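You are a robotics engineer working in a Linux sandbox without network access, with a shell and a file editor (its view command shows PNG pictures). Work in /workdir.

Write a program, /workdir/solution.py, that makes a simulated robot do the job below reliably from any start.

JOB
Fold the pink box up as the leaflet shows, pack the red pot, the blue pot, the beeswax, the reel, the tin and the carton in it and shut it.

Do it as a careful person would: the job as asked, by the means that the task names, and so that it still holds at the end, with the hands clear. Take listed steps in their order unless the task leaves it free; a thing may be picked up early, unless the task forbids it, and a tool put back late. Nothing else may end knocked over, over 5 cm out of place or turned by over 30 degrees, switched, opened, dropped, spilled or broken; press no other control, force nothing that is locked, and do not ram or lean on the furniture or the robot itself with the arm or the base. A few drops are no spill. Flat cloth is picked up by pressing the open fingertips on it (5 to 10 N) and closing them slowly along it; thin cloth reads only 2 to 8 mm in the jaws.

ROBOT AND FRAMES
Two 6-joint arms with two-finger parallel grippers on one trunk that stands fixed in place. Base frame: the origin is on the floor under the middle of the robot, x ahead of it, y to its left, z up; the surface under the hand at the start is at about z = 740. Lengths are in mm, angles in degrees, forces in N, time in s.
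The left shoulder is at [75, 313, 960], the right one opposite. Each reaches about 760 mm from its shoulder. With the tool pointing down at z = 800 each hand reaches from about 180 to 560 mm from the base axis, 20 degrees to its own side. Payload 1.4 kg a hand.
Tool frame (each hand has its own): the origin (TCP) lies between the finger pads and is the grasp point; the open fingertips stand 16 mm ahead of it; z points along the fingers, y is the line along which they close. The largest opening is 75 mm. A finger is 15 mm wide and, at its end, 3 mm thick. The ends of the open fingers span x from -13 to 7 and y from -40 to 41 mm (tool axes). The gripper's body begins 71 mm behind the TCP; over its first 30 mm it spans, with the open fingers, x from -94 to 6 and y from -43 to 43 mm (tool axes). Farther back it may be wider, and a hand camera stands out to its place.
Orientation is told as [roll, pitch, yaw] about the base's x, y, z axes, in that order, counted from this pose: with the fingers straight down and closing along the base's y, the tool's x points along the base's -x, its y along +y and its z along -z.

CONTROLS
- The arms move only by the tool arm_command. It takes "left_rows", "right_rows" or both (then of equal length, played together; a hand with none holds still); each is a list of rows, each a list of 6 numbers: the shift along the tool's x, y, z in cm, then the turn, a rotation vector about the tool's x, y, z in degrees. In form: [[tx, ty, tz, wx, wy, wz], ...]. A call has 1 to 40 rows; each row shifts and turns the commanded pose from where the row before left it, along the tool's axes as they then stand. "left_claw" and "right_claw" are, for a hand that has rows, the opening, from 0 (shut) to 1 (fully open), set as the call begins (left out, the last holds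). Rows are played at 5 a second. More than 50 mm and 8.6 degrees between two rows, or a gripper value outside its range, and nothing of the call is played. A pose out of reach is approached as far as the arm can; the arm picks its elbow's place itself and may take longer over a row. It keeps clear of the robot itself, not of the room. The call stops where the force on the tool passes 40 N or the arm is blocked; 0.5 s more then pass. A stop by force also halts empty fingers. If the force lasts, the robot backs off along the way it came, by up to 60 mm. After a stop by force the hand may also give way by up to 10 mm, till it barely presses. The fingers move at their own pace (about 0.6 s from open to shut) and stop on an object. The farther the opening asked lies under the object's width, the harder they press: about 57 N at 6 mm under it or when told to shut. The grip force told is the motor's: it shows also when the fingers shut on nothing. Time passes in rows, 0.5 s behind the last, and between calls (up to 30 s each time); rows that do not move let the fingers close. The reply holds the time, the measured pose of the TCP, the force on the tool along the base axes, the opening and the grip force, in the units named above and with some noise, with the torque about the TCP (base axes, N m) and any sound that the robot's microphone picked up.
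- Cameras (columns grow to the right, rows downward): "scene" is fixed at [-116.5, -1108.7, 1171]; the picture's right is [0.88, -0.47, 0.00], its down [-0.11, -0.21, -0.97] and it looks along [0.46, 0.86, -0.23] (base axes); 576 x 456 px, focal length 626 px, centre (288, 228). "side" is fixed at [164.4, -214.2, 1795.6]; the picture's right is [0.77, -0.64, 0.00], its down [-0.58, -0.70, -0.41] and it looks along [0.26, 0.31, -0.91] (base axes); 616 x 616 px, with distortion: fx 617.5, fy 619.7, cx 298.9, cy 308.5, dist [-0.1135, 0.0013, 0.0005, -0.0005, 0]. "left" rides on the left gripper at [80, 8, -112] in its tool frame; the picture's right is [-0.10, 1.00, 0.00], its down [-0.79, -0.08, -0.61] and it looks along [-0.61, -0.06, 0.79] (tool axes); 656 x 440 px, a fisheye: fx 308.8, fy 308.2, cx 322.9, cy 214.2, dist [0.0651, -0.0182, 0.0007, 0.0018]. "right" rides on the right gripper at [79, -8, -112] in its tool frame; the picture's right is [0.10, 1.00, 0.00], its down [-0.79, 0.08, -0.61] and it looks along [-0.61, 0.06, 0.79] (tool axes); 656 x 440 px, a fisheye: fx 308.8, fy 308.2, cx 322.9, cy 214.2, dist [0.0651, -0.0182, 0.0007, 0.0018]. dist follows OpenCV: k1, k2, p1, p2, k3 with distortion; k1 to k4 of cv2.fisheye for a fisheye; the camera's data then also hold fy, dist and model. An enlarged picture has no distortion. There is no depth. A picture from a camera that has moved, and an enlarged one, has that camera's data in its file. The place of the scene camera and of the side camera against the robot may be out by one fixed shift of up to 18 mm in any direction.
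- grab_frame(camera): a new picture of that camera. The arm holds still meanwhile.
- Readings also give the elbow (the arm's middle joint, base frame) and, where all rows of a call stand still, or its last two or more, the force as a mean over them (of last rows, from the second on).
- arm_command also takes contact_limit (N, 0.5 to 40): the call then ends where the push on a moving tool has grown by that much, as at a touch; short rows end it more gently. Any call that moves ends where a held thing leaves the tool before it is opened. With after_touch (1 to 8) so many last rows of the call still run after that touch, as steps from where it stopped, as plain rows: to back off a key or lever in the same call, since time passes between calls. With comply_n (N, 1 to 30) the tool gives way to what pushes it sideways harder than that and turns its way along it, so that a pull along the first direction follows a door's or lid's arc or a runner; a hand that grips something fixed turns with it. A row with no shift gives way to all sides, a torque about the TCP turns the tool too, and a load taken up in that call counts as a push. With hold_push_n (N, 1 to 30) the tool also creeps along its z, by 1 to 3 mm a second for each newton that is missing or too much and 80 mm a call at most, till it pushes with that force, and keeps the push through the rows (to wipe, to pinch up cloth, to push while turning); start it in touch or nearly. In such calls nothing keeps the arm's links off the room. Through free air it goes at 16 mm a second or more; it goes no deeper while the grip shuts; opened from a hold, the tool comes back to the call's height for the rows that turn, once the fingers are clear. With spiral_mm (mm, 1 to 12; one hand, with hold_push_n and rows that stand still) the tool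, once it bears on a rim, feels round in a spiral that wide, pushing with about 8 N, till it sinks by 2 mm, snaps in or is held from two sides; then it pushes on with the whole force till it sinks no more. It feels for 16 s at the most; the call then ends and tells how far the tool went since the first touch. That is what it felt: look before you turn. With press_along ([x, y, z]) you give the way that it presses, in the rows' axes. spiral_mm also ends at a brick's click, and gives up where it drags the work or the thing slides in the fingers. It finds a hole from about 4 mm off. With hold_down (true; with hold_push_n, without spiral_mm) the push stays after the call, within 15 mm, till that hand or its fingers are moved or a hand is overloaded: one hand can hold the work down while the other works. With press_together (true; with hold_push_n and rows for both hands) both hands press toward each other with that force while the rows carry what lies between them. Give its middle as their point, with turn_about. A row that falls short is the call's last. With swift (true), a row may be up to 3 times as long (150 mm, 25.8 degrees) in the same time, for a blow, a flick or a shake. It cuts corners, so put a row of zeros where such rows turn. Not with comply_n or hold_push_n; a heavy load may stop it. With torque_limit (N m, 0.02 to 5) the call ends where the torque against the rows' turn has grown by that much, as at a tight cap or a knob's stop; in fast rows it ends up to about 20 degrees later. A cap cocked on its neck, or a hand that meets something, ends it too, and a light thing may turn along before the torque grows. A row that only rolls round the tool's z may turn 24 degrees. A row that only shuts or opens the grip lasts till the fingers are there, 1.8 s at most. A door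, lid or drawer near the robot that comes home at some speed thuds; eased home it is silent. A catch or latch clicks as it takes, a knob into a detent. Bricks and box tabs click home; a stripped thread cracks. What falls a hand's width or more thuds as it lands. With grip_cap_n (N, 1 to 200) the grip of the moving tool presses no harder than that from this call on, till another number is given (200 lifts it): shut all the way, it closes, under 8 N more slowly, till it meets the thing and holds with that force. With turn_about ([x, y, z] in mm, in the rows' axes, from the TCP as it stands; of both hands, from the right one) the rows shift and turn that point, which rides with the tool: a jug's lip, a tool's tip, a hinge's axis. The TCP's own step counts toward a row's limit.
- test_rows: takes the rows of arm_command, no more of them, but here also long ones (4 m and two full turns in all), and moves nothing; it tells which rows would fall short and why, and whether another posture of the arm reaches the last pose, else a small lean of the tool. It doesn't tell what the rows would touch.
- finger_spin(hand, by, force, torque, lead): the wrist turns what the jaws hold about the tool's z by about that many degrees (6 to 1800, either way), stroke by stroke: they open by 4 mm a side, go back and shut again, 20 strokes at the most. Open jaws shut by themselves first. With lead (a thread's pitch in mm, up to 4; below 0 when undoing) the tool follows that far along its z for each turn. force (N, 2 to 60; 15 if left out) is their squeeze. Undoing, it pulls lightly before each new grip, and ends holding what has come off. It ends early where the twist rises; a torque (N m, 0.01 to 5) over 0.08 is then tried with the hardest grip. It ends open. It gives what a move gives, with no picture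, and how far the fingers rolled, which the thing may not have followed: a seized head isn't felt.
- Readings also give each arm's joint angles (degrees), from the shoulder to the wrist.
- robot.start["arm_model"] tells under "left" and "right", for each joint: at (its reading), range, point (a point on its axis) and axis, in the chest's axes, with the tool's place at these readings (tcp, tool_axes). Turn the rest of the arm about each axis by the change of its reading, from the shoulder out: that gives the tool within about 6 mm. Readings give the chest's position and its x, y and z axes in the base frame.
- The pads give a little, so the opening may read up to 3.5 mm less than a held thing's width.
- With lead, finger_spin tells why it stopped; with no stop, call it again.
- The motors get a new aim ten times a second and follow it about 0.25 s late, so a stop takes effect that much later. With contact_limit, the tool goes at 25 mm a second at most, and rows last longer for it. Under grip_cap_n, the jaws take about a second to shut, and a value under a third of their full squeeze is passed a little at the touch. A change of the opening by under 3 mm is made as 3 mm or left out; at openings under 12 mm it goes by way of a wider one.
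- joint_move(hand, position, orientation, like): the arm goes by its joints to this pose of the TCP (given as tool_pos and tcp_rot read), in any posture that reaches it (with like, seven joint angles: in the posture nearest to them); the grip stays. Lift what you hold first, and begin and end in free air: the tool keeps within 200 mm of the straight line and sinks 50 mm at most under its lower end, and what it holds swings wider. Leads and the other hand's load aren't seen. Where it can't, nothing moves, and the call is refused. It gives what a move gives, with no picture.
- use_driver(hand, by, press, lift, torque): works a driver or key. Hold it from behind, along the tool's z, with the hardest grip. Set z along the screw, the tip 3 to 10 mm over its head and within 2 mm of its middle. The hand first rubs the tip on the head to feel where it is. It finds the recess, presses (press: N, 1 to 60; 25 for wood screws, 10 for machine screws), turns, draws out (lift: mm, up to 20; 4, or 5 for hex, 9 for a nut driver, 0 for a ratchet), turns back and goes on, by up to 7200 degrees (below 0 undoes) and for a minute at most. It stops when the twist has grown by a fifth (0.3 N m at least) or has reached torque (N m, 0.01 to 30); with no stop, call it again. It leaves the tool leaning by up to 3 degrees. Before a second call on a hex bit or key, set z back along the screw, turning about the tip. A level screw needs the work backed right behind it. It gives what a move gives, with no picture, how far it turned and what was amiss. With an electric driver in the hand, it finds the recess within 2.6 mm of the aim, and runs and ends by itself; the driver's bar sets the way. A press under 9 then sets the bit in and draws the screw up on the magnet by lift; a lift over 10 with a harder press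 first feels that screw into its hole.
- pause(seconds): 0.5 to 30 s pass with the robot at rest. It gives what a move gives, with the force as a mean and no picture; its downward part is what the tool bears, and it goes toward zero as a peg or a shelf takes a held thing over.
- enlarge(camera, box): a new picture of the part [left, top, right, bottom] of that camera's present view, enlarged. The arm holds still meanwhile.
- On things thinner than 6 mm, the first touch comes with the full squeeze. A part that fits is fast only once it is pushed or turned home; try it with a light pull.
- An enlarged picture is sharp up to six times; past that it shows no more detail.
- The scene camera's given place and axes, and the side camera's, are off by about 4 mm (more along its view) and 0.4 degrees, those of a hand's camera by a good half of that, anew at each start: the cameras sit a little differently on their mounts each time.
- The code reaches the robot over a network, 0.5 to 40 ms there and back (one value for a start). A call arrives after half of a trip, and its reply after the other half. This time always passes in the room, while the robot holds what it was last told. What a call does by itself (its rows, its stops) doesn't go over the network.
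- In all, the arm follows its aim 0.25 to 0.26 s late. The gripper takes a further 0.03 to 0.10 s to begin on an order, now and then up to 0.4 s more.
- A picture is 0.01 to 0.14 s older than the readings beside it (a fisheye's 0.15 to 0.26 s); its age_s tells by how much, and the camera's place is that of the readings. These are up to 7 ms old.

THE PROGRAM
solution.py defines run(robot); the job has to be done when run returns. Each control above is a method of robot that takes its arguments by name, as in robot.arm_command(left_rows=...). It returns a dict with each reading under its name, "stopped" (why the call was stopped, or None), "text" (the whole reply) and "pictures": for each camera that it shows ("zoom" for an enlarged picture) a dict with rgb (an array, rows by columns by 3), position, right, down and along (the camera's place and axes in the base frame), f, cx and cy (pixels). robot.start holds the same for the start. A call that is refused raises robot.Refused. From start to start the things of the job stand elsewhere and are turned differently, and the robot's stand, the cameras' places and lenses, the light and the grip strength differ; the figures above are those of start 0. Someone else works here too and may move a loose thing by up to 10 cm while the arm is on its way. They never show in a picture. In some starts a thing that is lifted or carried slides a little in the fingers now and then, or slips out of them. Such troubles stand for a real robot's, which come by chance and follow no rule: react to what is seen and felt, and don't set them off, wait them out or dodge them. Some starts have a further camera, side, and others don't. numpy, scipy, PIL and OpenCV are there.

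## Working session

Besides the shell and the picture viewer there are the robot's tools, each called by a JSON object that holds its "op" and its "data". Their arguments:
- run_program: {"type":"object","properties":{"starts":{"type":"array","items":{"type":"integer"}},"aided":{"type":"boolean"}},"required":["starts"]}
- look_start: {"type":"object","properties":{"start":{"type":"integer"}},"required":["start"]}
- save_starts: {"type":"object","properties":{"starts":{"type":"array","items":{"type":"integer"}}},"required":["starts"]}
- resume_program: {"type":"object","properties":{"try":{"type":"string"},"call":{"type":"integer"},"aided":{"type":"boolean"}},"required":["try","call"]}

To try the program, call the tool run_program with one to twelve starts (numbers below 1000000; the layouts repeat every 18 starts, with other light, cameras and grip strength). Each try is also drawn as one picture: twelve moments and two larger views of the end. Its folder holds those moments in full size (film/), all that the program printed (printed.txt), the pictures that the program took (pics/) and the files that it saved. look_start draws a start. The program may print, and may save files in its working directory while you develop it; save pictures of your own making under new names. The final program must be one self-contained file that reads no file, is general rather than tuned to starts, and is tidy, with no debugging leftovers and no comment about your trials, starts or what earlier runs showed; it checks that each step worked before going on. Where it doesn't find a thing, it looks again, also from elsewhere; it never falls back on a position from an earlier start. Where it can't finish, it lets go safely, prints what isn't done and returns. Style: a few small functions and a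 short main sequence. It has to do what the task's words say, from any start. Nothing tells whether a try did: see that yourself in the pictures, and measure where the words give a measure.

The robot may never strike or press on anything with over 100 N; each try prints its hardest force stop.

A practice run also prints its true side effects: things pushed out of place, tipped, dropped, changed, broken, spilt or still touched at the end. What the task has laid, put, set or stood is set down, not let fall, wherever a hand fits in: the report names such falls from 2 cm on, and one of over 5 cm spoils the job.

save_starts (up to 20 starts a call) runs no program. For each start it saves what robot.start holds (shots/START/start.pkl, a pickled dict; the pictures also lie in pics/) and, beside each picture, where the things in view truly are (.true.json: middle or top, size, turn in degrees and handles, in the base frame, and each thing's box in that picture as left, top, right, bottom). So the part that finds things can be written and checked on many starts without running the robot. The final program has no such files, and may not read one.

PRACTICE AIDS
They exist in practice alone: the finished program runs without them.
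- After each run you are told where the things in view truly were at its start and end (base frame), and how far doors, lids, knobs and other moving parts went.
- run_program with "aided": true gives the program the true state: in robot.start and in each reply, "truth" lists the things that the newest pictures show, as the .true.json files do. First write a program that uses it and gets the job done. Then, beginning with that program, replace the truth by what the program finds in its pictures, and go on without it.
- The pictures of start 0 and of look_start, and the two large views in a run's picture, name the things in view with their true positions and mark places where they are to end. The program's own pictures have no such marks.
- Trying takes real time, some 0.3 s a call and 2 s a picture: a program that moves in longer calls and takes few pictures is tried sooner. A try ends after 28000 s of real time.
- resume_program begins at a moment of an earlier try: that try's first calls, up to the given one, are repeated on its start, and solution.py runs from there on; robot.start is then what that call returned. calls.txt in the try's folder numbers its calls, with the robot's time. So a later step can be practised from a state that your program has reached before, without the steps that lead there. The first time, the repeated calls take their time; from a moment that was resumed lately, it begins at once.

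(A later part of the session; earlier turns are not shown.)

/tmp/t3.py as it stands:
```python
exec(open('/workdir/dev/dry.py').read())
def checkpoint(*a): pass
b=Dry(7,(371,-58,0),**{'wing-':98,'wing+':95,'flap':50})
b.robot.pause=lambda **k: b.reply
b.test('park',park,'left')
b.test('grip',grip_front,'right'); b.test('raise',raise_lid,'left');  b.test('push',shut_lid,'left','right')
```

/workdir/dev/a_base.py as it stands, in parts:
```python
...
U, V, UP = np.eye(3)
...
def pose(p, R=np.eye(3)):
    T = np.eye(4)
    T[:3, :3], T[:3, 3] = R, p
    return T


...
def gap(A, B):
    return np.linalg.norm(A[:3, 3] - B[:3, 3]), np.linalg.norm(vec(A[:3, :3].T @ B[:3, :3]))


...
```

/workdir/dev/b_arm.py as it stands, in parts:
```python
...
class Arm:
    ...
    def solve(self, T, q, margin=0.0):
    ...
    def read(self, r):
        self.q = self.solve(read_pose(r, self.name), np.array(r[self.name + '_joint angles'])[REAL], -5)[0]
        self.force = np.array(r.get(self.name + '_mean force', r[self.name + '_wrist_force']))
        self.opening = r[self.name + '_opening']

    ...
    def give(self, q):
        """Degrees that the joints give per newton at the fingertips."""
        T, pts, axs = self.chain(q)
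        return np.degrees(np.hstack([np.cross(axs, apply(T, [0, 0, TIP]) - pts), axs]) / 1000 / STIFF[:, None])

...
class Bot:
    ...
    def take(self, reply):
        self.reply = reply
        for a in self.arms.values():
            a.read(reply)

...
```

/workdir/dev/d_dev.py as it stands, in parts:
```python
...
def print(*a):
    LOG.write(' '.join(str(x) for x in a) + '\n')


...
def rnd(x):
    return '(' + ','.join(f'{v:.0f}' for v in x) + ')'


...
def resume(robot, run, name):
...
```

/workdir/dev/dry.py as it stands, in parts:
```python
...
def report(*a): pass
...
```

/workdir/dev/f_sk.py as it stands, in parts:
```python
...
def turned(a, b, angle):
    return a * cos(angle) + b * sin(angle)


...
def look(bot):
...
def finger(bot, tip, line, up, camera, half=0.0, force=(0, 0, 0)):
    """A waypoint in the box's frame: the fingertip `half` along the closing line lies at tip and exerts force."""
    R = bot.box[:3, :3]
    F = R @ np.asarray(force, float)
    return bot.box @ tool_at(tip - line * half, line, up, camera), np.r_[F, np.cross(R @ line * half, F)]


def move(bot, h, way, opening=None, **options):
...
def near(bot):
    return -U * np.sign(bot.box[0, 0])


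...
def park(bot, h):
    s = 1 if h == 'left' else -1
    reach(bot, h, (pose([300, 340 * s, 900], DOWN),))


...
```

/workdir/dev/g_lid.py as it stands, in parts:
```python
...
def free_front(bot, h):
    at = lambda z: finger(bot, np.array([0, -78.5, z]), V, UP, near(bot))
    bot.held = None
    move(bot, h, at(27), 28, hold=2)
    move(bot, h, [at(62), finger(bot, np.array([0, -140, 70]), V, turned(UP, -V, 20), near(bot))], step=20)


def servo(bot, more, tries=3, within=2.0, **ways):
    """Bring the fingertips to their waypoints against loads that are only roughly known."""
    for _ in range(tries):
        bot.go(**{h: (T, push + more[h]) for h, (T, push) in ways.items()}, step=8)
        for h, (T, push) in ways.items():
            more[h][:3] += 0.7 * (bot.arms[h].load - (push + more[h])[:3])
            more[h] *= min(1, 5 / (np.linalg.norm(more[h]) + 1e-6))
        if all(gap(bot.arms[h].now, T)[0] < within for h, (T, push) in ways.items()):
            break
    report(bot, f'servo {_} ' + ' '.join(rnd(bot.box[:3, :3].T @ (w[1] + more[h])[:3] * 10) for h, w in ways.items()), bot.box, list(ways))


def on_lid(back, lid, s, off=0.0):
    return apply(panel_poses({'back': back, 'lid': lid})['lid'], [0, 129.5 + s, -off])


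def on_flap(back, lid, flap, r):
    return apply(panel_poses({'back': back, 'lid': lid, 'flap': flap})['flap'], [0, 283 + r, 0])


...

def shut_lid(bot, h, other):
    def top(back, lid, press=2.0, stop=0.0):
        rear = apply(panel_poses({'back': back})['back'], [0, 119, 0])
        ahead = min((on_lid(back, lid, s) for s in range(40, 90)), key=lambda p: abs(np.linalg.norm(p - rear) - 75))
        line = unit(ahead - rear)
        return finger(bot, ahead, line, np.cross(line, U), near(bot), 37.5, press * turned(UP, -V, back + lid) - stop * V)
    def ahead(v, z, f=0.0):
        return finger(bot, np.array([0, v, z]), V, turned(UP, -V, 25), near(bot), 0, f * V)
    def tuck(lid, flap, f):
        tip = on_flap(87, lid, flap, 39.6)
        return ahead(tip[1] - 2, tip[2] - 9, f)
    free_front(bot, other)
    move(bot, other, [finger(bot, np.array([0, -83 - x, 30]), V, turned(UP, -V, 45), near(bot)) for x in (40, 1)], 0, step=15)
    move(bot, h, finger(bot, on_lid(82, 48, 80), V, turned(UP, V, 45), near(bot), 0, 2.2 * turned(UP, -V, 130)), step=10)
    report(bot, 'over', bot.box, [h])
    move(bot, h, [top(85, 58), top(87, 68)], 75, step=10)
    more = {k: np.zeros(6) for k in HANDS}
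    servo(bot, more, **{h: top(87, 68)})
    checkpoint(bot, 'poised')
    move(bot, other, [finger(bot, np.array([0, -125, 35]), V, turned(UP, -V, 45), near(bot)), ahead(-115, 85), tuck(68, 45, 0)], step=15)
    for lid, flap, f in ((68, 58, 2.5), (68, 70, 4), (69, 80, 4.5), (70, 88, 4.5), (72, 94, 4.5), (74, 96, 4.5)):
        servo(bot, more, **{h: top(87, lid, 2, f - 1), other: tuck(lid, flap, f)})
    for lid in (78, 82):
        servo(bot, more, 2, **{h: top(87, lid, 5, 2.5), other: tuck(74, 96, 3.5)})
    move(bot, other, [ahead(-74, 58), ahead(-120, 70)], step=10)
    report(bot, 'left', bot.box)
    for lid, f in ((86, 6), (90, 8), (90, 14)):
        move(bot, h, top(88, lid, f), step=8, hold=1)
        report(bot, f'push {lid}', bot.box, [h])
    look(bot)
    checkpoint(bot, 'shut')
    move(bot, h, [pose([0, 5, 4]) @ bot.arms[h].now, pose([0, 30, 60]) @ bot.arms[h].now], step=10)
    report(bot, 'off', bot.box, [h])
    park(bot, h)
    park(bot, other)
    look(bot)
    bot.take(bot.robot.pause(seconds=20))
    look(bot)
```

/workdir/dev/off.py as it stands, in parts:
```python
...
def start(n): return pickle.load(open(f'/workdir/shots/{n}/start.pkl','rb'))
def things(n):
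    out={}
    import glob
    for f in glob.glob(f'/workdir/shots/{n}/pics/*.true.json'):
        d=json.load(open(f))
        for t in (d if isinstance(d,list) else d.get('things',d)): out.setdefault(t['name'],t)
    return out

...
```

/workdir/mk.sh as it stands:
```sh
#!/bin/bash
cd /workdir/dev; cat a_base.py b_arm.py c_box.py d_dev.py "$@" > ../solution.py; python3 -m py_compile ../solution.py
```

```bash
cd /workdir; python3 - <<'E'
s=open('dev/g_lid.py').read()
a=s.index('def servo'); b=s.index('def on_lid')
s=s[:a]+'''def steer(bot, h, way, tries=3, within=1.5, most=5, more=None):
    """Follow waypoints against loads that are only roughly known, making up for the lag that shows."""
    arm, more = bot.arms[h], np.zeros(6) if more is None else more
    for T, push in way:
        for i in range(tries):
            move(bot, h, (T, push + more), step=8)
            if gap(arm.now, T)[0] < within:
                break
            more = more + 0.7 * np.linalg.solve(arm.give(arm.aim), arm.aim - arm.q)
            more *= min(1, most / np.linalg.norm(more[:3]))
        report(bot, f'  steer {i} {rnd(bot.box[:3, :3].T @ (push + more)[:3] * 10)}', bot.box, [h])
    return more


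'''+s[b:]
a=s.index('def shut_lid')
s=s[:a]+'''def shut_lid(bot, h, other):
    def top(lid, off=0.0, press=0.0, at=6, stop=0.0):
        line = turned(UP, -V, lid)
        return finger(bot, on_lid(90, lid, at, off), line, np.cross(line, U), near(bot), at - 37, -press * UP - stop * V)
    def ahead(v, z, f=0.0):
        return finger(bot, np.array([0, v, z]), V, turned(UP, -V, 25), near(bot), 0, f * V)
    def tuck(lid, flap, f):
        tip = on_flap(89, lid, flap, 39.6)
        return ahead(tip[1] - 2, tip[2] - 9, f)
    free_front(bot, other)
    move(bot, other, [finger(bot, np.array([0, -83 - x, 30]), V, turned(UP, -V, 45), near(bot)) for x in (40, 1)], 0, step=15)
    move(bot, h, finger(bot, on_lid(90, 45, 70), V, turned(UP, V, 30), near(bot), 0, 2.2 * turned(UP, -V, 135)), step=10)
    report(bot, 'over', bot.box, [h])
    move(bot, h, top(66, 10, 1.5, 68), 60, step=10)
    steer(bot, h, [top(66, 6, 1.5, 68)])
    move(bot, h, [top(66, 0, 3, 30), top(66, 0, 10, 12, 1.5)], hold=1)
    report(bot, 'poised', bot.box, [h])
    checkpoint(bot, 'poised')
    move(bot, other, [finger(bot, np.array([0, -125, 35]), V, turned(UP, -V, 45), near(bot)), ahead(-115, 85)], step=15)
    more = steer(bot, other, [tuck(66, 42, 0)] + [tuck(*w) for w in ((66, 58, 2.5), (66, 70, 4), (67, 80, 4.5), (68, 88, 4.5), (70, 93, 4.5), (72, 96, 4.5))])
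    for lid in (75, 79):
        move(bot, h, top(lid, 0, 10, 35, 1.5), hold=1)
        report(bot, f'pitched {lid}', bot.box)
    move(bot, other, [ahead(-76, 57), ahead(-120, 70)], step=10)
    report(bot, 'left', bot.box)
    for lid, f, at in ((84, 10, 35), (90, 10, 45), (90, 16, 60)):
        move(bot, h, top(lid, 0, f, at), hold=1)
        report(bot, f'push {lid}', bot.box, [h])
    checkpoint(bot, 'shut')
    move(bot, h, [pose([0, 0, 4]) @ bot.arms[h].now, pose([0, 30, 60]) @ bot.arms[h].now], step=10)
    report(bot, 'off', bot.box, [h])
    park(bot, h)
    park(bot, other)
    look(bot)
    bot.take(bot.robot.pause(seconds=20))
    look(bot)
'''
open('dev/g_lid.py','w').write(s)
E
cat > dev/e7.py <<'E'
def run(robot):
    bot = resume(robot, '062', 'upright')
    shut_lid(bot, 'left', 'right')
E
./mk.sh f_sk.py g_lid.py h_pack.py e7.py; python3 /tmp/t3.py
```

```text
park {'margin': 7, 'plate': 115, 'hands': 503, 'off': 0, 'rows': 7}
grip {'margin': 15, 'plate': 90, 'hands': 378, 'off': 14, 'rows': 24}
raise {'margin': 24, 'plate': 28, 'hands': 106, 'off': 4, 'rows': 56}
push {'margin': 21, 'plate': 84, 'hands': 79, 'off': 61, 'rows': 105}
```

{"op": "resume_program", "data": {"try": "062_start7", "call": 547, "aided": true}}

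```text
start 7: the program ran to its end; ended at 924 s after 46 calls; force stops 0; side effects: none; picture: runs/063_start7/film.png
truly, at the start (base frame, mm): pink box middle [412.0, -73.0, 741.0], turned 14.0 degrees; red pot middle [551.0, 137.0, 751.0], turned 111.0 degrees; pink box inside top [412.0, -72.0, 743.0], turned 14.0 degrees; blue pot middle [646.0, 150.0, 751.0], turned 173.0 degrees; beeswax middle [608.0, -199.0, 749.0], turned 101.0 degrees; reel middle [554.0, 213.0, 750.0], turned -159.0 degrees; tin middle [645.0, -263.0, 749.0], turned -57.0 degrees; carton middle [617.0, -20.0, 750.0], turned -153.0 degrees; teal peg bar middle [436.0, -628.0, 753.0], turned -87.0 degrees; pink box left lid wing middle [275.0, 109.0, 741.0], turned to 0.0 degrees (shut 90.0, open 0.0); pink box lid middle [363.0, 127.0, 741.0], turned to 0.0 degrees (shut 90.0, open 0.0); pink peg bar middle [486.0, -632.0, 753.0], turned 88.0 degrees; pink box lid flap middle [341.0, 220.0, 741.0], turned to 0.0 degrees (shut 90.0, open 0.0); pink box right lid wing middle [451.0, 152.0, 741.0], turned to 0.0 degrees (shut 90.0, open 0.0); pink box left back ear middle [290.0, 5.0, 741.0], turned to 0.0 degrees (shut 90.0, open 0.0); pink peg bar middle [536.0, -628.0, 753.0], turned -89.0 degrees
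truly, at the end (base frame, mm): pink box middle [371.0, -58.0, 741.0], turned -1.0 degrees; red pot middle [402.0, -3.0, 754.0], turned 40.0 degrees; pink box inside top [371.0, -56.0, 743.0], turned -1.0 degrees; blue pot middle [341.0, 1.0, 754.0], turned 97.0 degrees; beeswax middle [339.0, -66.0, 752.0], turned 179.0 degrees; reel middle [403.0, -49.0, 753.0], turned 119.0 degrees; tin middle [398.0, -109.0, 752.0], turned 29.0 degrees; carton middle [336.0, -108.0, 753.0], turned -2.0 degrees; pink box wall top middle [369.0, -136.0, 790.0], turned to 88.1 degrees (shut 90.0, open 0.0); pink box front wall middle [369.0, -140.0, 766.0], turned to 89.4 degrees (shut 90.0, open 0.0); pink box inner wall middle [369.0, -132.0, 766.0], turned to 91.1 degrees (shut 90.0, open 0.0); pink box lid flap middle [370.0, -128.0, 764.0], turned to 85.0 degrees (shut 90.0, open 0.0); pink box right front ear middle [417.0, -137.0, 766.0], turned to 89.6 degrees (shut 90.0, open 0.0); pink box left side middle [294.0, -56.0, 766.0], turned to 89.8 degrees (shut 90.0, open 0.0); pink box left lid wing middle [301.0, -52.0, 768.0], turned to 96.9 degrees (shut 90.0, open 0.0); purple t-shirt middle [447.0, 569.0, 765.0], its own corners (two of the hem, then the upper outer ends) [[380.0, 567.0, 742.0], [446.0, 544.0, 767.0], [424.0, 649.0, 741.0], [426.0, 491.0, 741.0]], the middle of its top edge [517.0, 641.0, 741.0], 20% lying open
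truly, parts that move: pink box left lid wing turns from 90 (shut) to 0 (open) degrees: 0 at the start, 0 to 98.1 on the way, 96.9 at the end; pink box lid turns from 90 (shut) to 0 (open) degrees: 0 at the start, 0 to 94.7 on the way, 94.7 at the end; pink box lid flap turns from 90 (shut) to 0 (open) degrees: 0 at the start, 0 to 95.9 on the way, 85 at the end; pink box right lid wing turns from 90 (shut) to 0 (open) degrees: 0 at the start, 0 to 95.2 on the way, 95.2 at the end; pink box left back ear turns from 90 (shut) to 0 (open) degrees: 0 at the start, 0 to 90.1 on the way, 89.4 at the end; pink box wall top turns from 90 (shut) to 0 (open) degrees: 89.5 at the start, 88.1 to 89.7 on the way, 88.1 at the end; pink box front wall turns from 90 (shut) to 0 (open) degrees: 89.4 at the start, 89.4 to 90.1 on the way, 89.4 at the end; pink box inner wall turns from 90 (shut) to 0 (open) degrees: 89.6 at the start, 89.6 to 91.1 on the way, 91.1 at the end
```

```bash
cd /workdir; cat runs/063*/log.txt | sed 's/ bear.=[0-9.]*//g'
```

```text
over l (-2,30,101) d(-1,-3,1) e(-10,5,-1) F(4,-2,-2) o0 | [372, -59, 741, -1] flap=49.4 lid=45.6
  steer 1 (-12,3,-17) l (-1,50,71) d(-1,-1,-0) e(-3,2,-3) F(1,-0,-2) o60 | [372, -58, 741, -1] back=90.5 flap=49.3 lid=60.4
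poised l (-1,49,63) d(-1,0,-3) e(-0,3,-0) F(-0,-1,-11) o60 | [372, -58, 741, -1] back=90.5 flap=49.3 lid=65.4
CHECKPOINT poised 556
  steer 2 (27,22,-6) r (1,-97,97) d(1,-0,2) e(-1,-2,-1) F(0,-0,0) o0 | [372, -59, 741, -1] back=90.5 flap=49.3 lid=65.4
  steer 2 (16,11,27) r (0,-89,83) d(0,4,-2) e(6,-2,1) F(-0,2,0) o0 | [372, -59, 741, -1] back=90.5 flap=69.8 lid=66.4
  steer 2 (42,31,13) r (0,-86,79) d(0,2,1) e(5,-1,0) F(-1,2,-2) o0 | [372, -59, 741, -1] back=90.5 flap=75.0 lid=67.0
  steer 0 (42,36,13) r (0,-83,72) d(0,1,1) e(6,0,1) F(-1,3,-1) o0 | [371, -59, 741, -1] back=90.4 flap=82.6 lid=68.7
  steer 0 (42,36,13) r (-1,-79,66) d(-1,0,0) e(4,1,1) F(-2,3,-0) o0 | [371, -59, 741, -1] back=90.3 flap=89.9 lid=70.6
  steer 0 (42,36,13) r (-1,-77,59) d(-1,-0,1) e(2,2,1) F(-1,2,-2) o0 | [371, -59, 741, -1] back=90.1 flap=93.5 lid=72.7
  steer 0 (42,36,13) r (-1,-76,53) d(-1,-1,0) e(1,2,1) F(-1,3,-2) o0 | [371, -59, 741, -1] back=89.9 flap=95.9 lid=75.2
pitched 75 l (-2,50,58) d(-2,4,-3) e(6,6,2) F(1,-3,-10) o60 r (-1,-76,52) d(-1,-0,0) e(1,2,1) F(-1,3,-1) o0 | [371, -59, 741, -1] back=86.0 flap=90.6 lid=79.5
pitched 79 l (-3,49,56) d(-3,3,-2) e(3,8,1) F(1,-4,-11) o60 r (-2,-74,52) d(-1,1,0) e(1,3,3) F(-1,1,-2) o0 | [371, -59, 741, -1] back=86.4 flap=91.6 lid=82.9
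left l (-3,49,56) d(-3,3,-2) e(4,7,1) F(1,-3,-11) o60 r (-6,-121,69) d(-6,-1,-1) e(1,10,-3) F(-2,-1,1) o0 | [371, -59, 741, -1] back=86.4 flap=91.5 lid=83.0
push 84 l (-3,49,52) d(-3,4,-3) e(7,7,1) F(2,-1,-12) o60 | [371, -59, 741, -1] back=86.9 flap=90.2 lid=87.9
push 90 l (-4,48,48) d(-4,3,-3) e(7,10,2) F(2,-2,-11) o60 | [371, -59, 741, -1] back=87.4 flap=86.2 lid=93.5
push 90 l (-3,49,46) d(-3,5,-5) e(17,3,2) F(1,1,-18) o60 | [371, -58, 741, -1] back=87.5 flap=85.2 lid=94.4
CHECKPOINT shut 577
off l (-5,82,104) d(-2,2,-2) e(2,5,-2) F(1,1,0) o60 | [371, -58, 741, -1] back=87.5 flap=85.0 lid=94.7
   look t=903 (371.0, -58.0, 741.0, -1.0, 0) front=89 top=88 inner=91 wing+=95 flap=85 fear+=90 side+=89 side-=90 fear-=90 wing-=97
   look t=924 (371.0, -58.0, 741.0, -1.0, 0) front=89 top=88 inner=91 wing+=95 flap=85 fear+=90 side+=89 side-=90 fear-=90 wing-=97
```

```bash
cd /workdir; python3 -c "
from PIL import Image
i=Image.open('runs/063_start7/film.png'); i.crop((0,600,1280,1000)).save('pics/m1.png')"; ls runs/063_start7 runs/063_start7/pics | head -30
```

```text
runs/063_start7:
calls.txt
ck_poised.pkl
ck_shut.pkl
film
film.png
log.txt
pics
printed.txt
solution.py

runs/063_start7/pics:
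638_zoom.json
638_zoom.png
639_zoom.json
639_zoom.png
640_zoom.json
640_zoom.png
641_zoom.json
641_zoom.png
642_zoom.json
642_zoom.png
643_zoom.json
643_zoom.png
645_zoom.json
645_zoom.png
646_zoom.json
646_zoom.png
647_zoom.json
647_zoom.png
```

View /workdir/pics/m1.png

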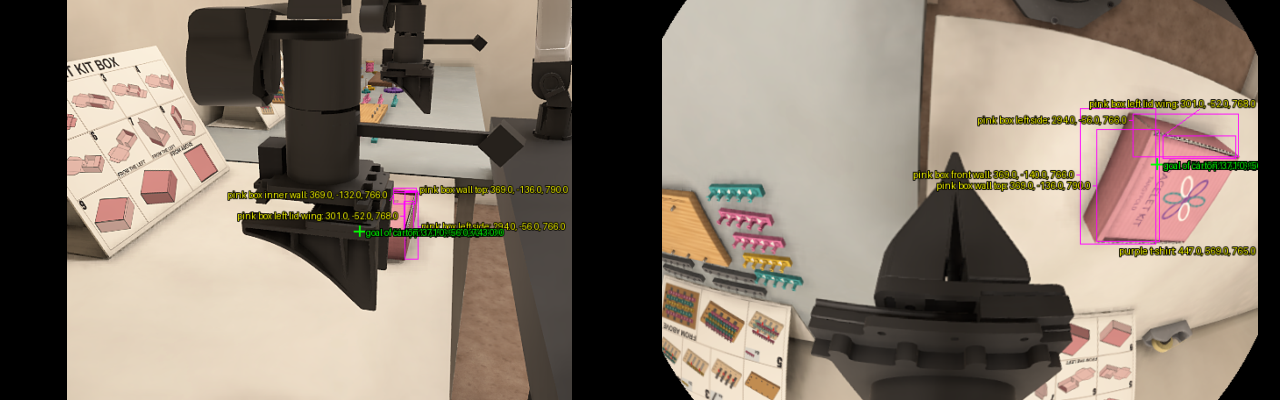

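```bash
cd /workdir; cat > /tmp/t4.py <<'E'
exec(open('/workdir/dev/off.py').read())
names=set()
for n in range(18):
    t=things(n); s=start(n); names|={k for k in t if not k.startswith('pink box')}
    print(n,t['carton']['foot_top_z'],t['pink box']['centre'][2],s['chest position'],np.round(s['left_tool_pos']).astype(int),np.round(s['right_tool_pos']).astype(int),end=' | ' if n%2==0 else '\n')
print(names)
ims=[]
for n in (1,6,11,16):
    s=start(n)
    ims.append(np.hstack([cv2.resize(s['pictures'][c]['rgb'],(w,300),interpolation=cv2.INTER_AREA) for c,w in (('scene',380),('left',447),('right',447))]))
cv2.imwrite('pics/m1.png',np.vstack(ims)[...,::-1])
E
python3 /tmp/t4.py
```

```text
0 [740.0, 761.0] 741.0 [-0.0, -0.0, 960.0] [307 550 953] [ 277 -443 1003] | 1 [740.0, 761.0] 741.0 [0.1, -0.0, 960.0] [316 103 952] [ 250 -478  996]
2 [740.0, 761.0] 741.0 [0.1, -0.2, 960.0] [268  49 974] [ 326 -221  975] | 3 [740.0, 761.0] 741.0 [0.0, -0.1, 959.8] [234 497 982] [322 -85 953]
4 [740.0, 761.0] 741.0 [0.0, -0.1, 960.0] [322  85 953] [ 246 -483  997] | 5 [740.0, 761.0] 741.0 [0.0, -0.0, 960.2] [329 519 953] [ 261 -462 1002]
6 [740.0, 761.0] 741.0 [-0.0, 0.0, 959.9] [364 466 950] [ 317 -233 1028] | 7 [740.0, 761.0] 741.0 [0.1, 0.0, 960.1] [ 299  152 1016] [ 322 -532  953]
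8 [740.0, 761.0] 741.0 [0.0, 0.1, 960.0] [ 246  482 1009] [ 279 -442 1012] | 9 [740.0, 761.0] 741.0 [0.1, -0.1, 960.1] [266  63 998] [ 241 -485 1000]
10 [740.0, 761.0] 741.0 [0.0, -0.0, 960.0] [288 422 986] [ 322 -227  952] | 11 [740.0, 761.0] 741.0 [0.0, -0.1, 960.0] [260  82 992] [ 347 -187  953]
12 [740.0, 761.0] 741.0 [0.1, 0.1, 960.0] [270  46 991] [ 341 -198  952] | 13 [740.0, 761.0] 741.0 [0.0, -0.1, 960.0] [ 276  444 1000] [ 353 -175  952]
14 [740.0, 761.0] 741.0 [-0.0, -0.0, 960.2] [358 476 952] [ 320 -227 1008] | 15 [740.0, 761.0] 741.0 [0.1, 0.1, 959.9] [296 153 998] [ 348 -491  952]
16 [740.0, 761.0] 741.0 [0.1, 0.2, 960.0] [318 537 956] [ 269 -452 1001] | 17 [740.0, 761.0] 741.0 [-0.1, -0.2, 960.1] [305 383 949] [ 267 -290  951]
{'reel', 'red pot', 'yellow peg bar', 'teal peg bar', 'tin', 'carton', 'purple t-shirt', 'beeswax', 'blue pot', 'pink peg bar'}
```

View /workdir/pics/m1.png

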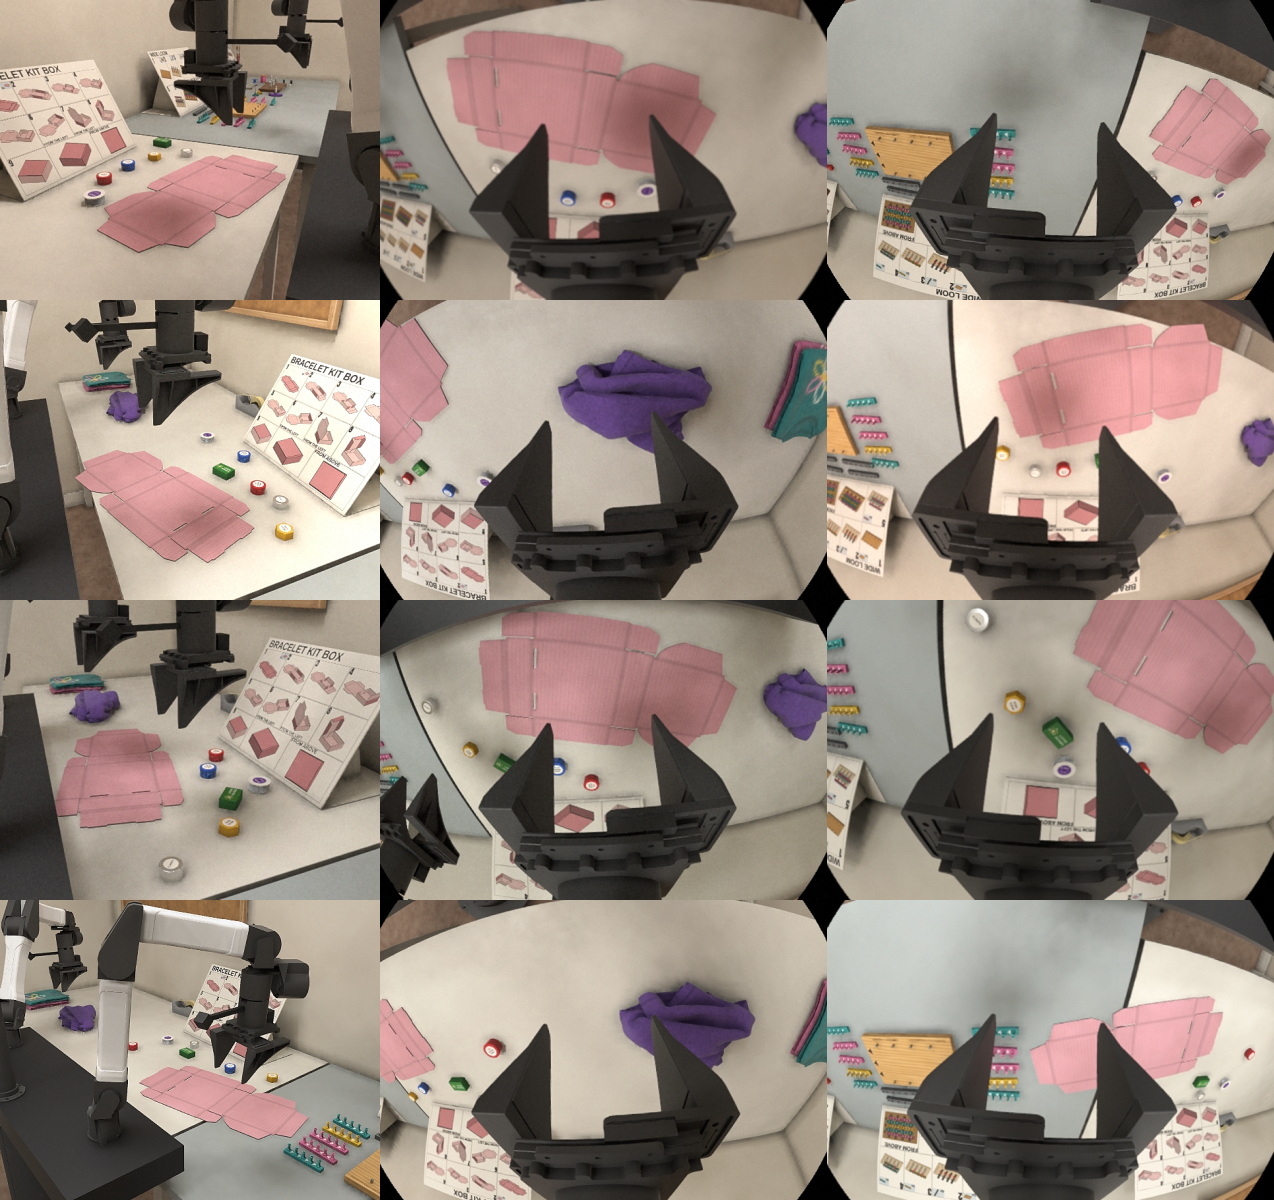

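```bash
cd /workdir && ls && ls dev && cat mk.sh && wc -l dev/*.py && cat dev/a_base.py dev/b_arm.py
```

```text
__pycache__
dev
mk.sh
mont.py
pics
runs
shots
solution.py
start0
summ.py
a_base.py
b_arm.py
base.py
bot0.py
c_box.py
cal1.py
cam.py
d_dev.py
dry.py
e1.py
e2.py
e3.py
e4.py
e5.py
e6.py
e7.py
f_sk.py
f_sk_old.py
fit0.py
g_lid.py
h_pack.py
off.py
#!/bin/bash
cd /workdir/dev; cat a_base.py b_arm.py c_box.py d_dev.py "$@" > ../solution.py; python3 -m py_compile ../solution.py
  101 dev/a_base.py
  202 dev/b_arm.py
   79 dev/base.py
   31 dev/bot0.py
  152 dev/c_box.py
   37 dev/cal1.py
   34 dev/cam.py
  115 dev/d_dev.py
   42 dev/dry.py
   23 dev/e1.py
   24 dev/e2.py
   39 dev/e3.py
   60 dev/e4.py
   31 dev/e5.py
   81 dev/e6.py
    3 dev/e7.py
  330 dev/f_sk.py
  298 dev/f_sk_old.py
   70 dev/fit0.py
   93 dev/g_lid.py
   67 dev/h_pack.py
   43 dev/off.py
 1955 total
import numpy as np
import cv2
from scipy.optimize import least_squares
from scipy.spatial.transform import Rotation as Rot

HANDS = ('left', 'right')
DOWN = np.diag([-1.0, 1.0, -1.0])
TABLE = 740.0
TIP = 16.0
U, V, UP = np.eye(3)


class Failed(Exception):
    pass


def rotv(v):
    return cv2.Rodrigues(np.radians(np.asarray(v, float)))[0]


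def vec(R):
    return np.degrees(Rot.from_matrix(R).as_rotvec())


def unit(v):
    return np.asarray(v, float) / np.linalg.norm(v)


def pose(p, R=np.eye(3)):
    T = np.eye(4)
    T[:3, :3], T[:3, 3] = R, p
    return T


def inv(T):
    return pose(-T[:3, :3].T @ T[:3, 3], T[:3, :3].T)


def apply(T, X):
    return np.asarray(X, float) @ T[:3, :3].T + T[:3, 3]


def about(point, v):
    R = rotv(v)
    return pose(point - R @ point, R)


def flat_pose(x, y, yaw):
    return pose([x, y, TABLE], rotv([0, 0, yaw]))


def rpy(r, p, y):
    return Rot.from_euler('xyz', [r, p, y], degrees=True).as_matrix() @ DOWN


def blend(A, B, t):
    return pose(A[:3, 3] + t * (B[:3, 3] - A[:3, 3]), A[:3, :3] @ rotv(t * vec(A[:3, :3].T @ B[:3, :3])))


def gap(A, B):
    return np.linalg.norm(A[:3, 3] - B[:3, 3]), np.linalg.norm(vec(A[:3, :3].T @ B[:3, :3]))


def read_pose(r, h):
    return pose(r[h + '_tool_pos'], rpy(*r[h + '_tcp_rot']))


def cam_pose(pic):
    return pose(pic['position'], Rot.from_matrix(np.array([pic['right'], pic['down'], pic['along']]).T).as_matrix())


def project(pic, c):
    """Pixels of points given in the camera's frame."""
    x, y, z = c[..., 0], c[..., 1], c[..., 2]
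    k = pic.get('dist')
    if pic.get('model') == 'fisheye':
        r = np.hypot(x, y) + 1e-9
        t = np.arctan2(r, z)
        s = t * (1 + t**2 * (k[0] + t**2 * (k[1] + t**2 * (k[2] + t**2 * k[3])))) / r
    else:
        s = 1 / np.maximum(z, 1.0)
        if k is not None:
            r2 = np.minimum((x * x + y * y) * s * s, 1.5)
            s = s * (1 + r2 * (k[0] + r2 * k[1]))
    return np.stack([pic['f'] * x * s + pic['cx'], pic.get('fy', pic['f']) * y * s + pic['cy']], -1)


def tool_at(tip, line, up, camera):
    """The tool's pose from the place between its fingertips, its closing line, the way up its fingers and its camera's side."""
    z = -unit(up)
    y = unit(line - z * np.dot(line, z))
    y = y * np.sign(np.cross(y, z) @ camera)
    return pose(np.asarray(tip) - TIP * z, np.array([np.cross(y, z), y, z]).T)


def sin(a):
    return np.sin(np.radians(a))


def cos(a):
    return np.cos(np.radians(a))


REAL = [0, 1, 3, 4, 5, 6]
LAG = np.array([0.15, 0.85, 0.55, 0.4, 0.42, 0.4])
STIFF = np.array([70, 70, 70, 11, 11, 10.0])
NO_PUSH = np.zeros(6)


class Arm:
    """One arm: its chain of joints, its calibration and the command it follows."""

    def __init__(self, start, name):
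        m, chest = start['arm_model'][name], np.array(start['chest position'])
        self.name = name
        self.q0 = np.array(m['at'])[REAL]
        self.lo, self.hi = np.array(m['range'])[REAL].T
        self.points = np.array(m['point'])[REAL] + chest
        self.axes = np.array([unit(a) for a in np.array(m['axis'])[REAL]])
        self.T0 = pose(np.array(m['tcp']) + chest, Rot.from_matrix(np.array(m['tool_axes']).T).as_matrix())
        self.offset = np.zeros(6)
        self.mount = inv(read_pose(start, name)) @ cam_pose(start['pictures'][name])
        self.read(start)
        self.resync()
        self.adrift = True

    def chain(self, q):
        T, pts, axs = np.eye(4), np.empty((6, 3)), np.empty((6, 3))
        for i, d in enumerate(q - self.q0):
            pts[i], axs[i] = apply(T, self.points[i]), T[:3, :3] @ self.axes[i]
            T = T @ about(self.points[i], self.axes[i] * d)
        return T @ self.T0, pts, axs

    def solve(self, T, q, margin=0.0):
        q = np.array(q, float)
        for _ in range(30):
            F, pts, axs = self.chain(q)
            e = np.r_[T[:3, 3] - F[:3, 3], 200 * cv2.Rodrigues(T[:3, :3] @ F[:3, :3].T)[0].ravel()]
            if np.linalg.norm(e) < 0.05:
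                break
            J = np.vstack([np.cross(axs, F[:3, 3] - pts).T, 200 * axs.T])
            d = np.degrees(J.T @ np.linalg.solve(J @ J.T + 20 * np.eye(6), e))
            q = np.clip(q + d / max(1, np.abs(d).max() / 25), self.lo + margin, self.hi - margin)
        return q, np.linalg.norm(e)

    def sag(self, q):
        T, pts, axs = self.chain(q)
        lever = np.cross(apply(T, [-35, 0, -100]) - pts, [0, 0, -1])
        return (lever * axs).sum(1) * np.array([0, 0, 0, 0.005, 0.004, 0])

    def true(self, q):
        return self.chain(q + self.offset + self.sag(q))[0]

    def joints(self, T, seed, margin=3.0):
        q, err = self.solve(T, seed + self.offset, margin)
        return q - self.offset - self.sag(q), err

    def posture(self, T, margin=3.0):
        """Joint angles for a pose, however far off it is, or None."""
        out = T[:2, 3] - self.points[0][:2]
        for roll in (0, 75, -75):
            q, err = self.joints(T, np.array([np.degrees(np.arctan2(out[1], out[0])), 45, 85, 50, 90, roll]), margin)
            if err < 1:
                return q

    def read(self, r):
        self.q = self.solve(read_pose(r, self.name), np.array(r[self.name + '_joint angles'])[REAL], -5)[0]
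        self.force = np.array(r.get(self.name + '_mean force', r[self.name + '_wrist_force']))
        self.opening = r[self.name + '_opening']

    def resync(self):
        self.aim, self.lead, self.push = self.q.copy(), np.zeros(6), NO_PUSH

    def give(self, q):
        """Degrees that the joints give per newton at the fingertips."""
        T, pts, axs = self.chain(q)
        return np.degrees(np.hstack([np.cross(axs, apply(T, [0, 0, TIP]) - pts), axs]) / 1000 / STIFF[:, None])

    def command(self, aim, lead, push):
        return self.chain(aim + lead + self.give(aim) @ push)[0]

    def bearable(self, q, push):
        """The push, lessened so that the command stays near enough to the tool not to count as blocked."""
        far = gap(self.command(q, 0, push), self.chain(q)[0])[0] if push.any() else 0
        return push * min(1, 86 / (far + 1e-6))

    @property
    def load(self):
        """The force that the fingertips exert, from how far the joints are held back."""
        G, w = self.give(self.q), 1 / (LAG + 0.2)
        return np.linalg.lstsq(G[:, :3] * w[:, None], (self.aim + G @ self.push - self.q) * w, rcond=None)[0]

    @property
    def now(self):
        return self.true(self.q)

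    @property
    def goal(self):
        return self.true(self.aim)

    def rows(self, path):
        """Rows that lead through the joint path, ahead of it by the joints' friction."""
        rows, states, aim, lead = [], [], self.aim, self.lead
        last = self.command(aim, lead, self.push)
        for q, push in path:
            lead = np.clip(lead + 3 * (q - aim), -LAG, LAG)
            aim, T = q, self.command(q, lead, push)
            D, last = inv(last) @ T, T
            rows.append([float(x) for x in np.r_[D[:3, 3] / 10, vec(D[:3, :3])]])
            states.append((aim, lead, push))
        return rows, states


class Bot:
    def __init__(self, robot):
        self.robot, self.reply, self.held = robot, robot.start, None
        self.arms = {h: Arm(robot.start, h) for h in HANDS}

    def take(self, reply):
        self.reply = reply
        for a in self.arms.values():
            a.read(reply)

    def plan(self, ways, step, turn):
        paths = {h: [(self.arms[h].aim, self.arms[h].push)] for h in ways}
        for i in range(max(map(len, ways.values()))):
            legs, n = {}, 1
            for h, way in ways.items():
                w, (q, push) = way[min(i, len(way) - 1)], paths[h][-1]
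                B, end = w if isinstance(w, tuple) else (w, NO_PUSH)
                legs[h] = self.arms[h].true(q), B, push, np.r_[end, NO_PUSH][:6]
                d, a = gap(*legs[h][:2])
                n = max(n, int(np.ceil(max(d / step, a / turn, np.linalg.norm(end[:3] - push[:3]) / 1.5) - 0.05)))
            for h, (A, B, push, end) in legs.items():
                for t in np.arange(1, n + 1) / n:
                    q, err = self.arms[h].joints(blend(A, B, t), paths[h][-1][0])
                    paths[h].append((q, self.arms[h].bearable(q, push + t * (end - push))))
                if err > 3:
                    raise Failed(f'the {h} hand does not reach {B[:3, 3].round()} ({err:.0f}, {q.round()})')
        return {h: p[1:] for h, p in paths.items()}

    def split(self, paths):
        """The joint paths, with more steps where one would be too long for a row."""
        starts = {h: [(self.arms[h].aim, self.arms[h].push)] + p for h, p in paths.items()}
        poses = [[self.arms[h].command(q, 0, push) for q, push in p] for h, p in starts.items()]
        parts = np.ceil(np.max([[max(d / 36, a / 6.2, 0.1) for d, a in map(gap, p, p[1:])] for p in poses], 0)).astype(int)
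        return {h: [(a[0] + (b[0] - a[0]) * t, a[1] + (b[1] - a[1]) * t) for a, b, n in zip(p, p[1:], parts) for t in np.arange(1, n + 1) / n]
                for h, p in starts.items()}

    def play(self, paths, hold=0, **options):
        paths = self.split(paths)
        made = {h: self.arms[h].rows(p + p[-1:] * hold) for h, p in paths.items()}
        total = len(next(iter(made.values()))[0])
        for i in range(0, total, 40):
            r = self.robot.arm_command(**{h + '_rows': m[0][i:i + 40] for h, m in made.items()}, **options)
            self.take(r)
            short = [k for k in r if 'out of reach' in k]
            for h, m in made.items():
                arm = self.arms[h]
                arm.aim, arm.lead, arm.push = m[1][min(i + 40, total) - 1]
            for h, arm in self.arms.items():
                if r['stopped'] or any(k.startswith(h) for k in short):
                    arm.resync()
                    arm.adrift = True
            if r['stopped'] or short:
                print('   stop:', r['stopped'], [(k, r[k]) for k in short])
                return False
        return True

    def go(self, step=36, turn=6, **kw):
        ways = {h: kw.pop(h) for h in HANDS if h in kw}
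        ways = {h: w if isinstance(w, list) else [w] for h, w in ways.items()}
        return self.play(self.plan(ways, step, turn), **kw)

    def swing(self, **kw):
        """Through free air, by the joints."""
        ends = {}
        for h in HANDS:
            if h in kw:
                T = kw.pop(h)
                ends[h] = self.arms[h].posture(T)
                if ends[h] is None:
                    raise Failed(f'the {h} hand does not reach {T[:3, 3].round()}')
        n = 1
        while True:
            paths = {h: list(np.linspace(self.arms[h].aim, q, n + 1)) for h, q in ends.items()}
            poses = [[self.arms[h].chain(q)[0] for q in p] for h, p in paths.items()]
            worst = max(max(d / 36, a / 6) for p in poses for d, a in map(gap, p, p[1:]))
            if worst <= 1:
                return self.play({h: [(q, NO_PUSH) for q in p[1:]] for h, p in paths.items()}, **kw)
            n = max(n + 1, int(n * worst))

    def anchor(self, h):
        """In free air, make the robot's own command the one that is known here."""
        arm = self.arms[h]
        if arm.adrift:
            T = arm.chain(arm.aim)[0]
            turn = Rot.from_matrix(T[:3, :3] @ DOWN).as_euler('xyz', degrees=True)
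            self.take(self.robot.joint_move(hand=h, position=T[:3, 3].tolist(), orientation=turn.tolist()))
            arm.lead, arm.push, arm.adrift = np.zeros(6), NO_PUSH, False

    def picture(self, h):
        return self.robot.grab_frame(camera=h)['pictures'][h]
```

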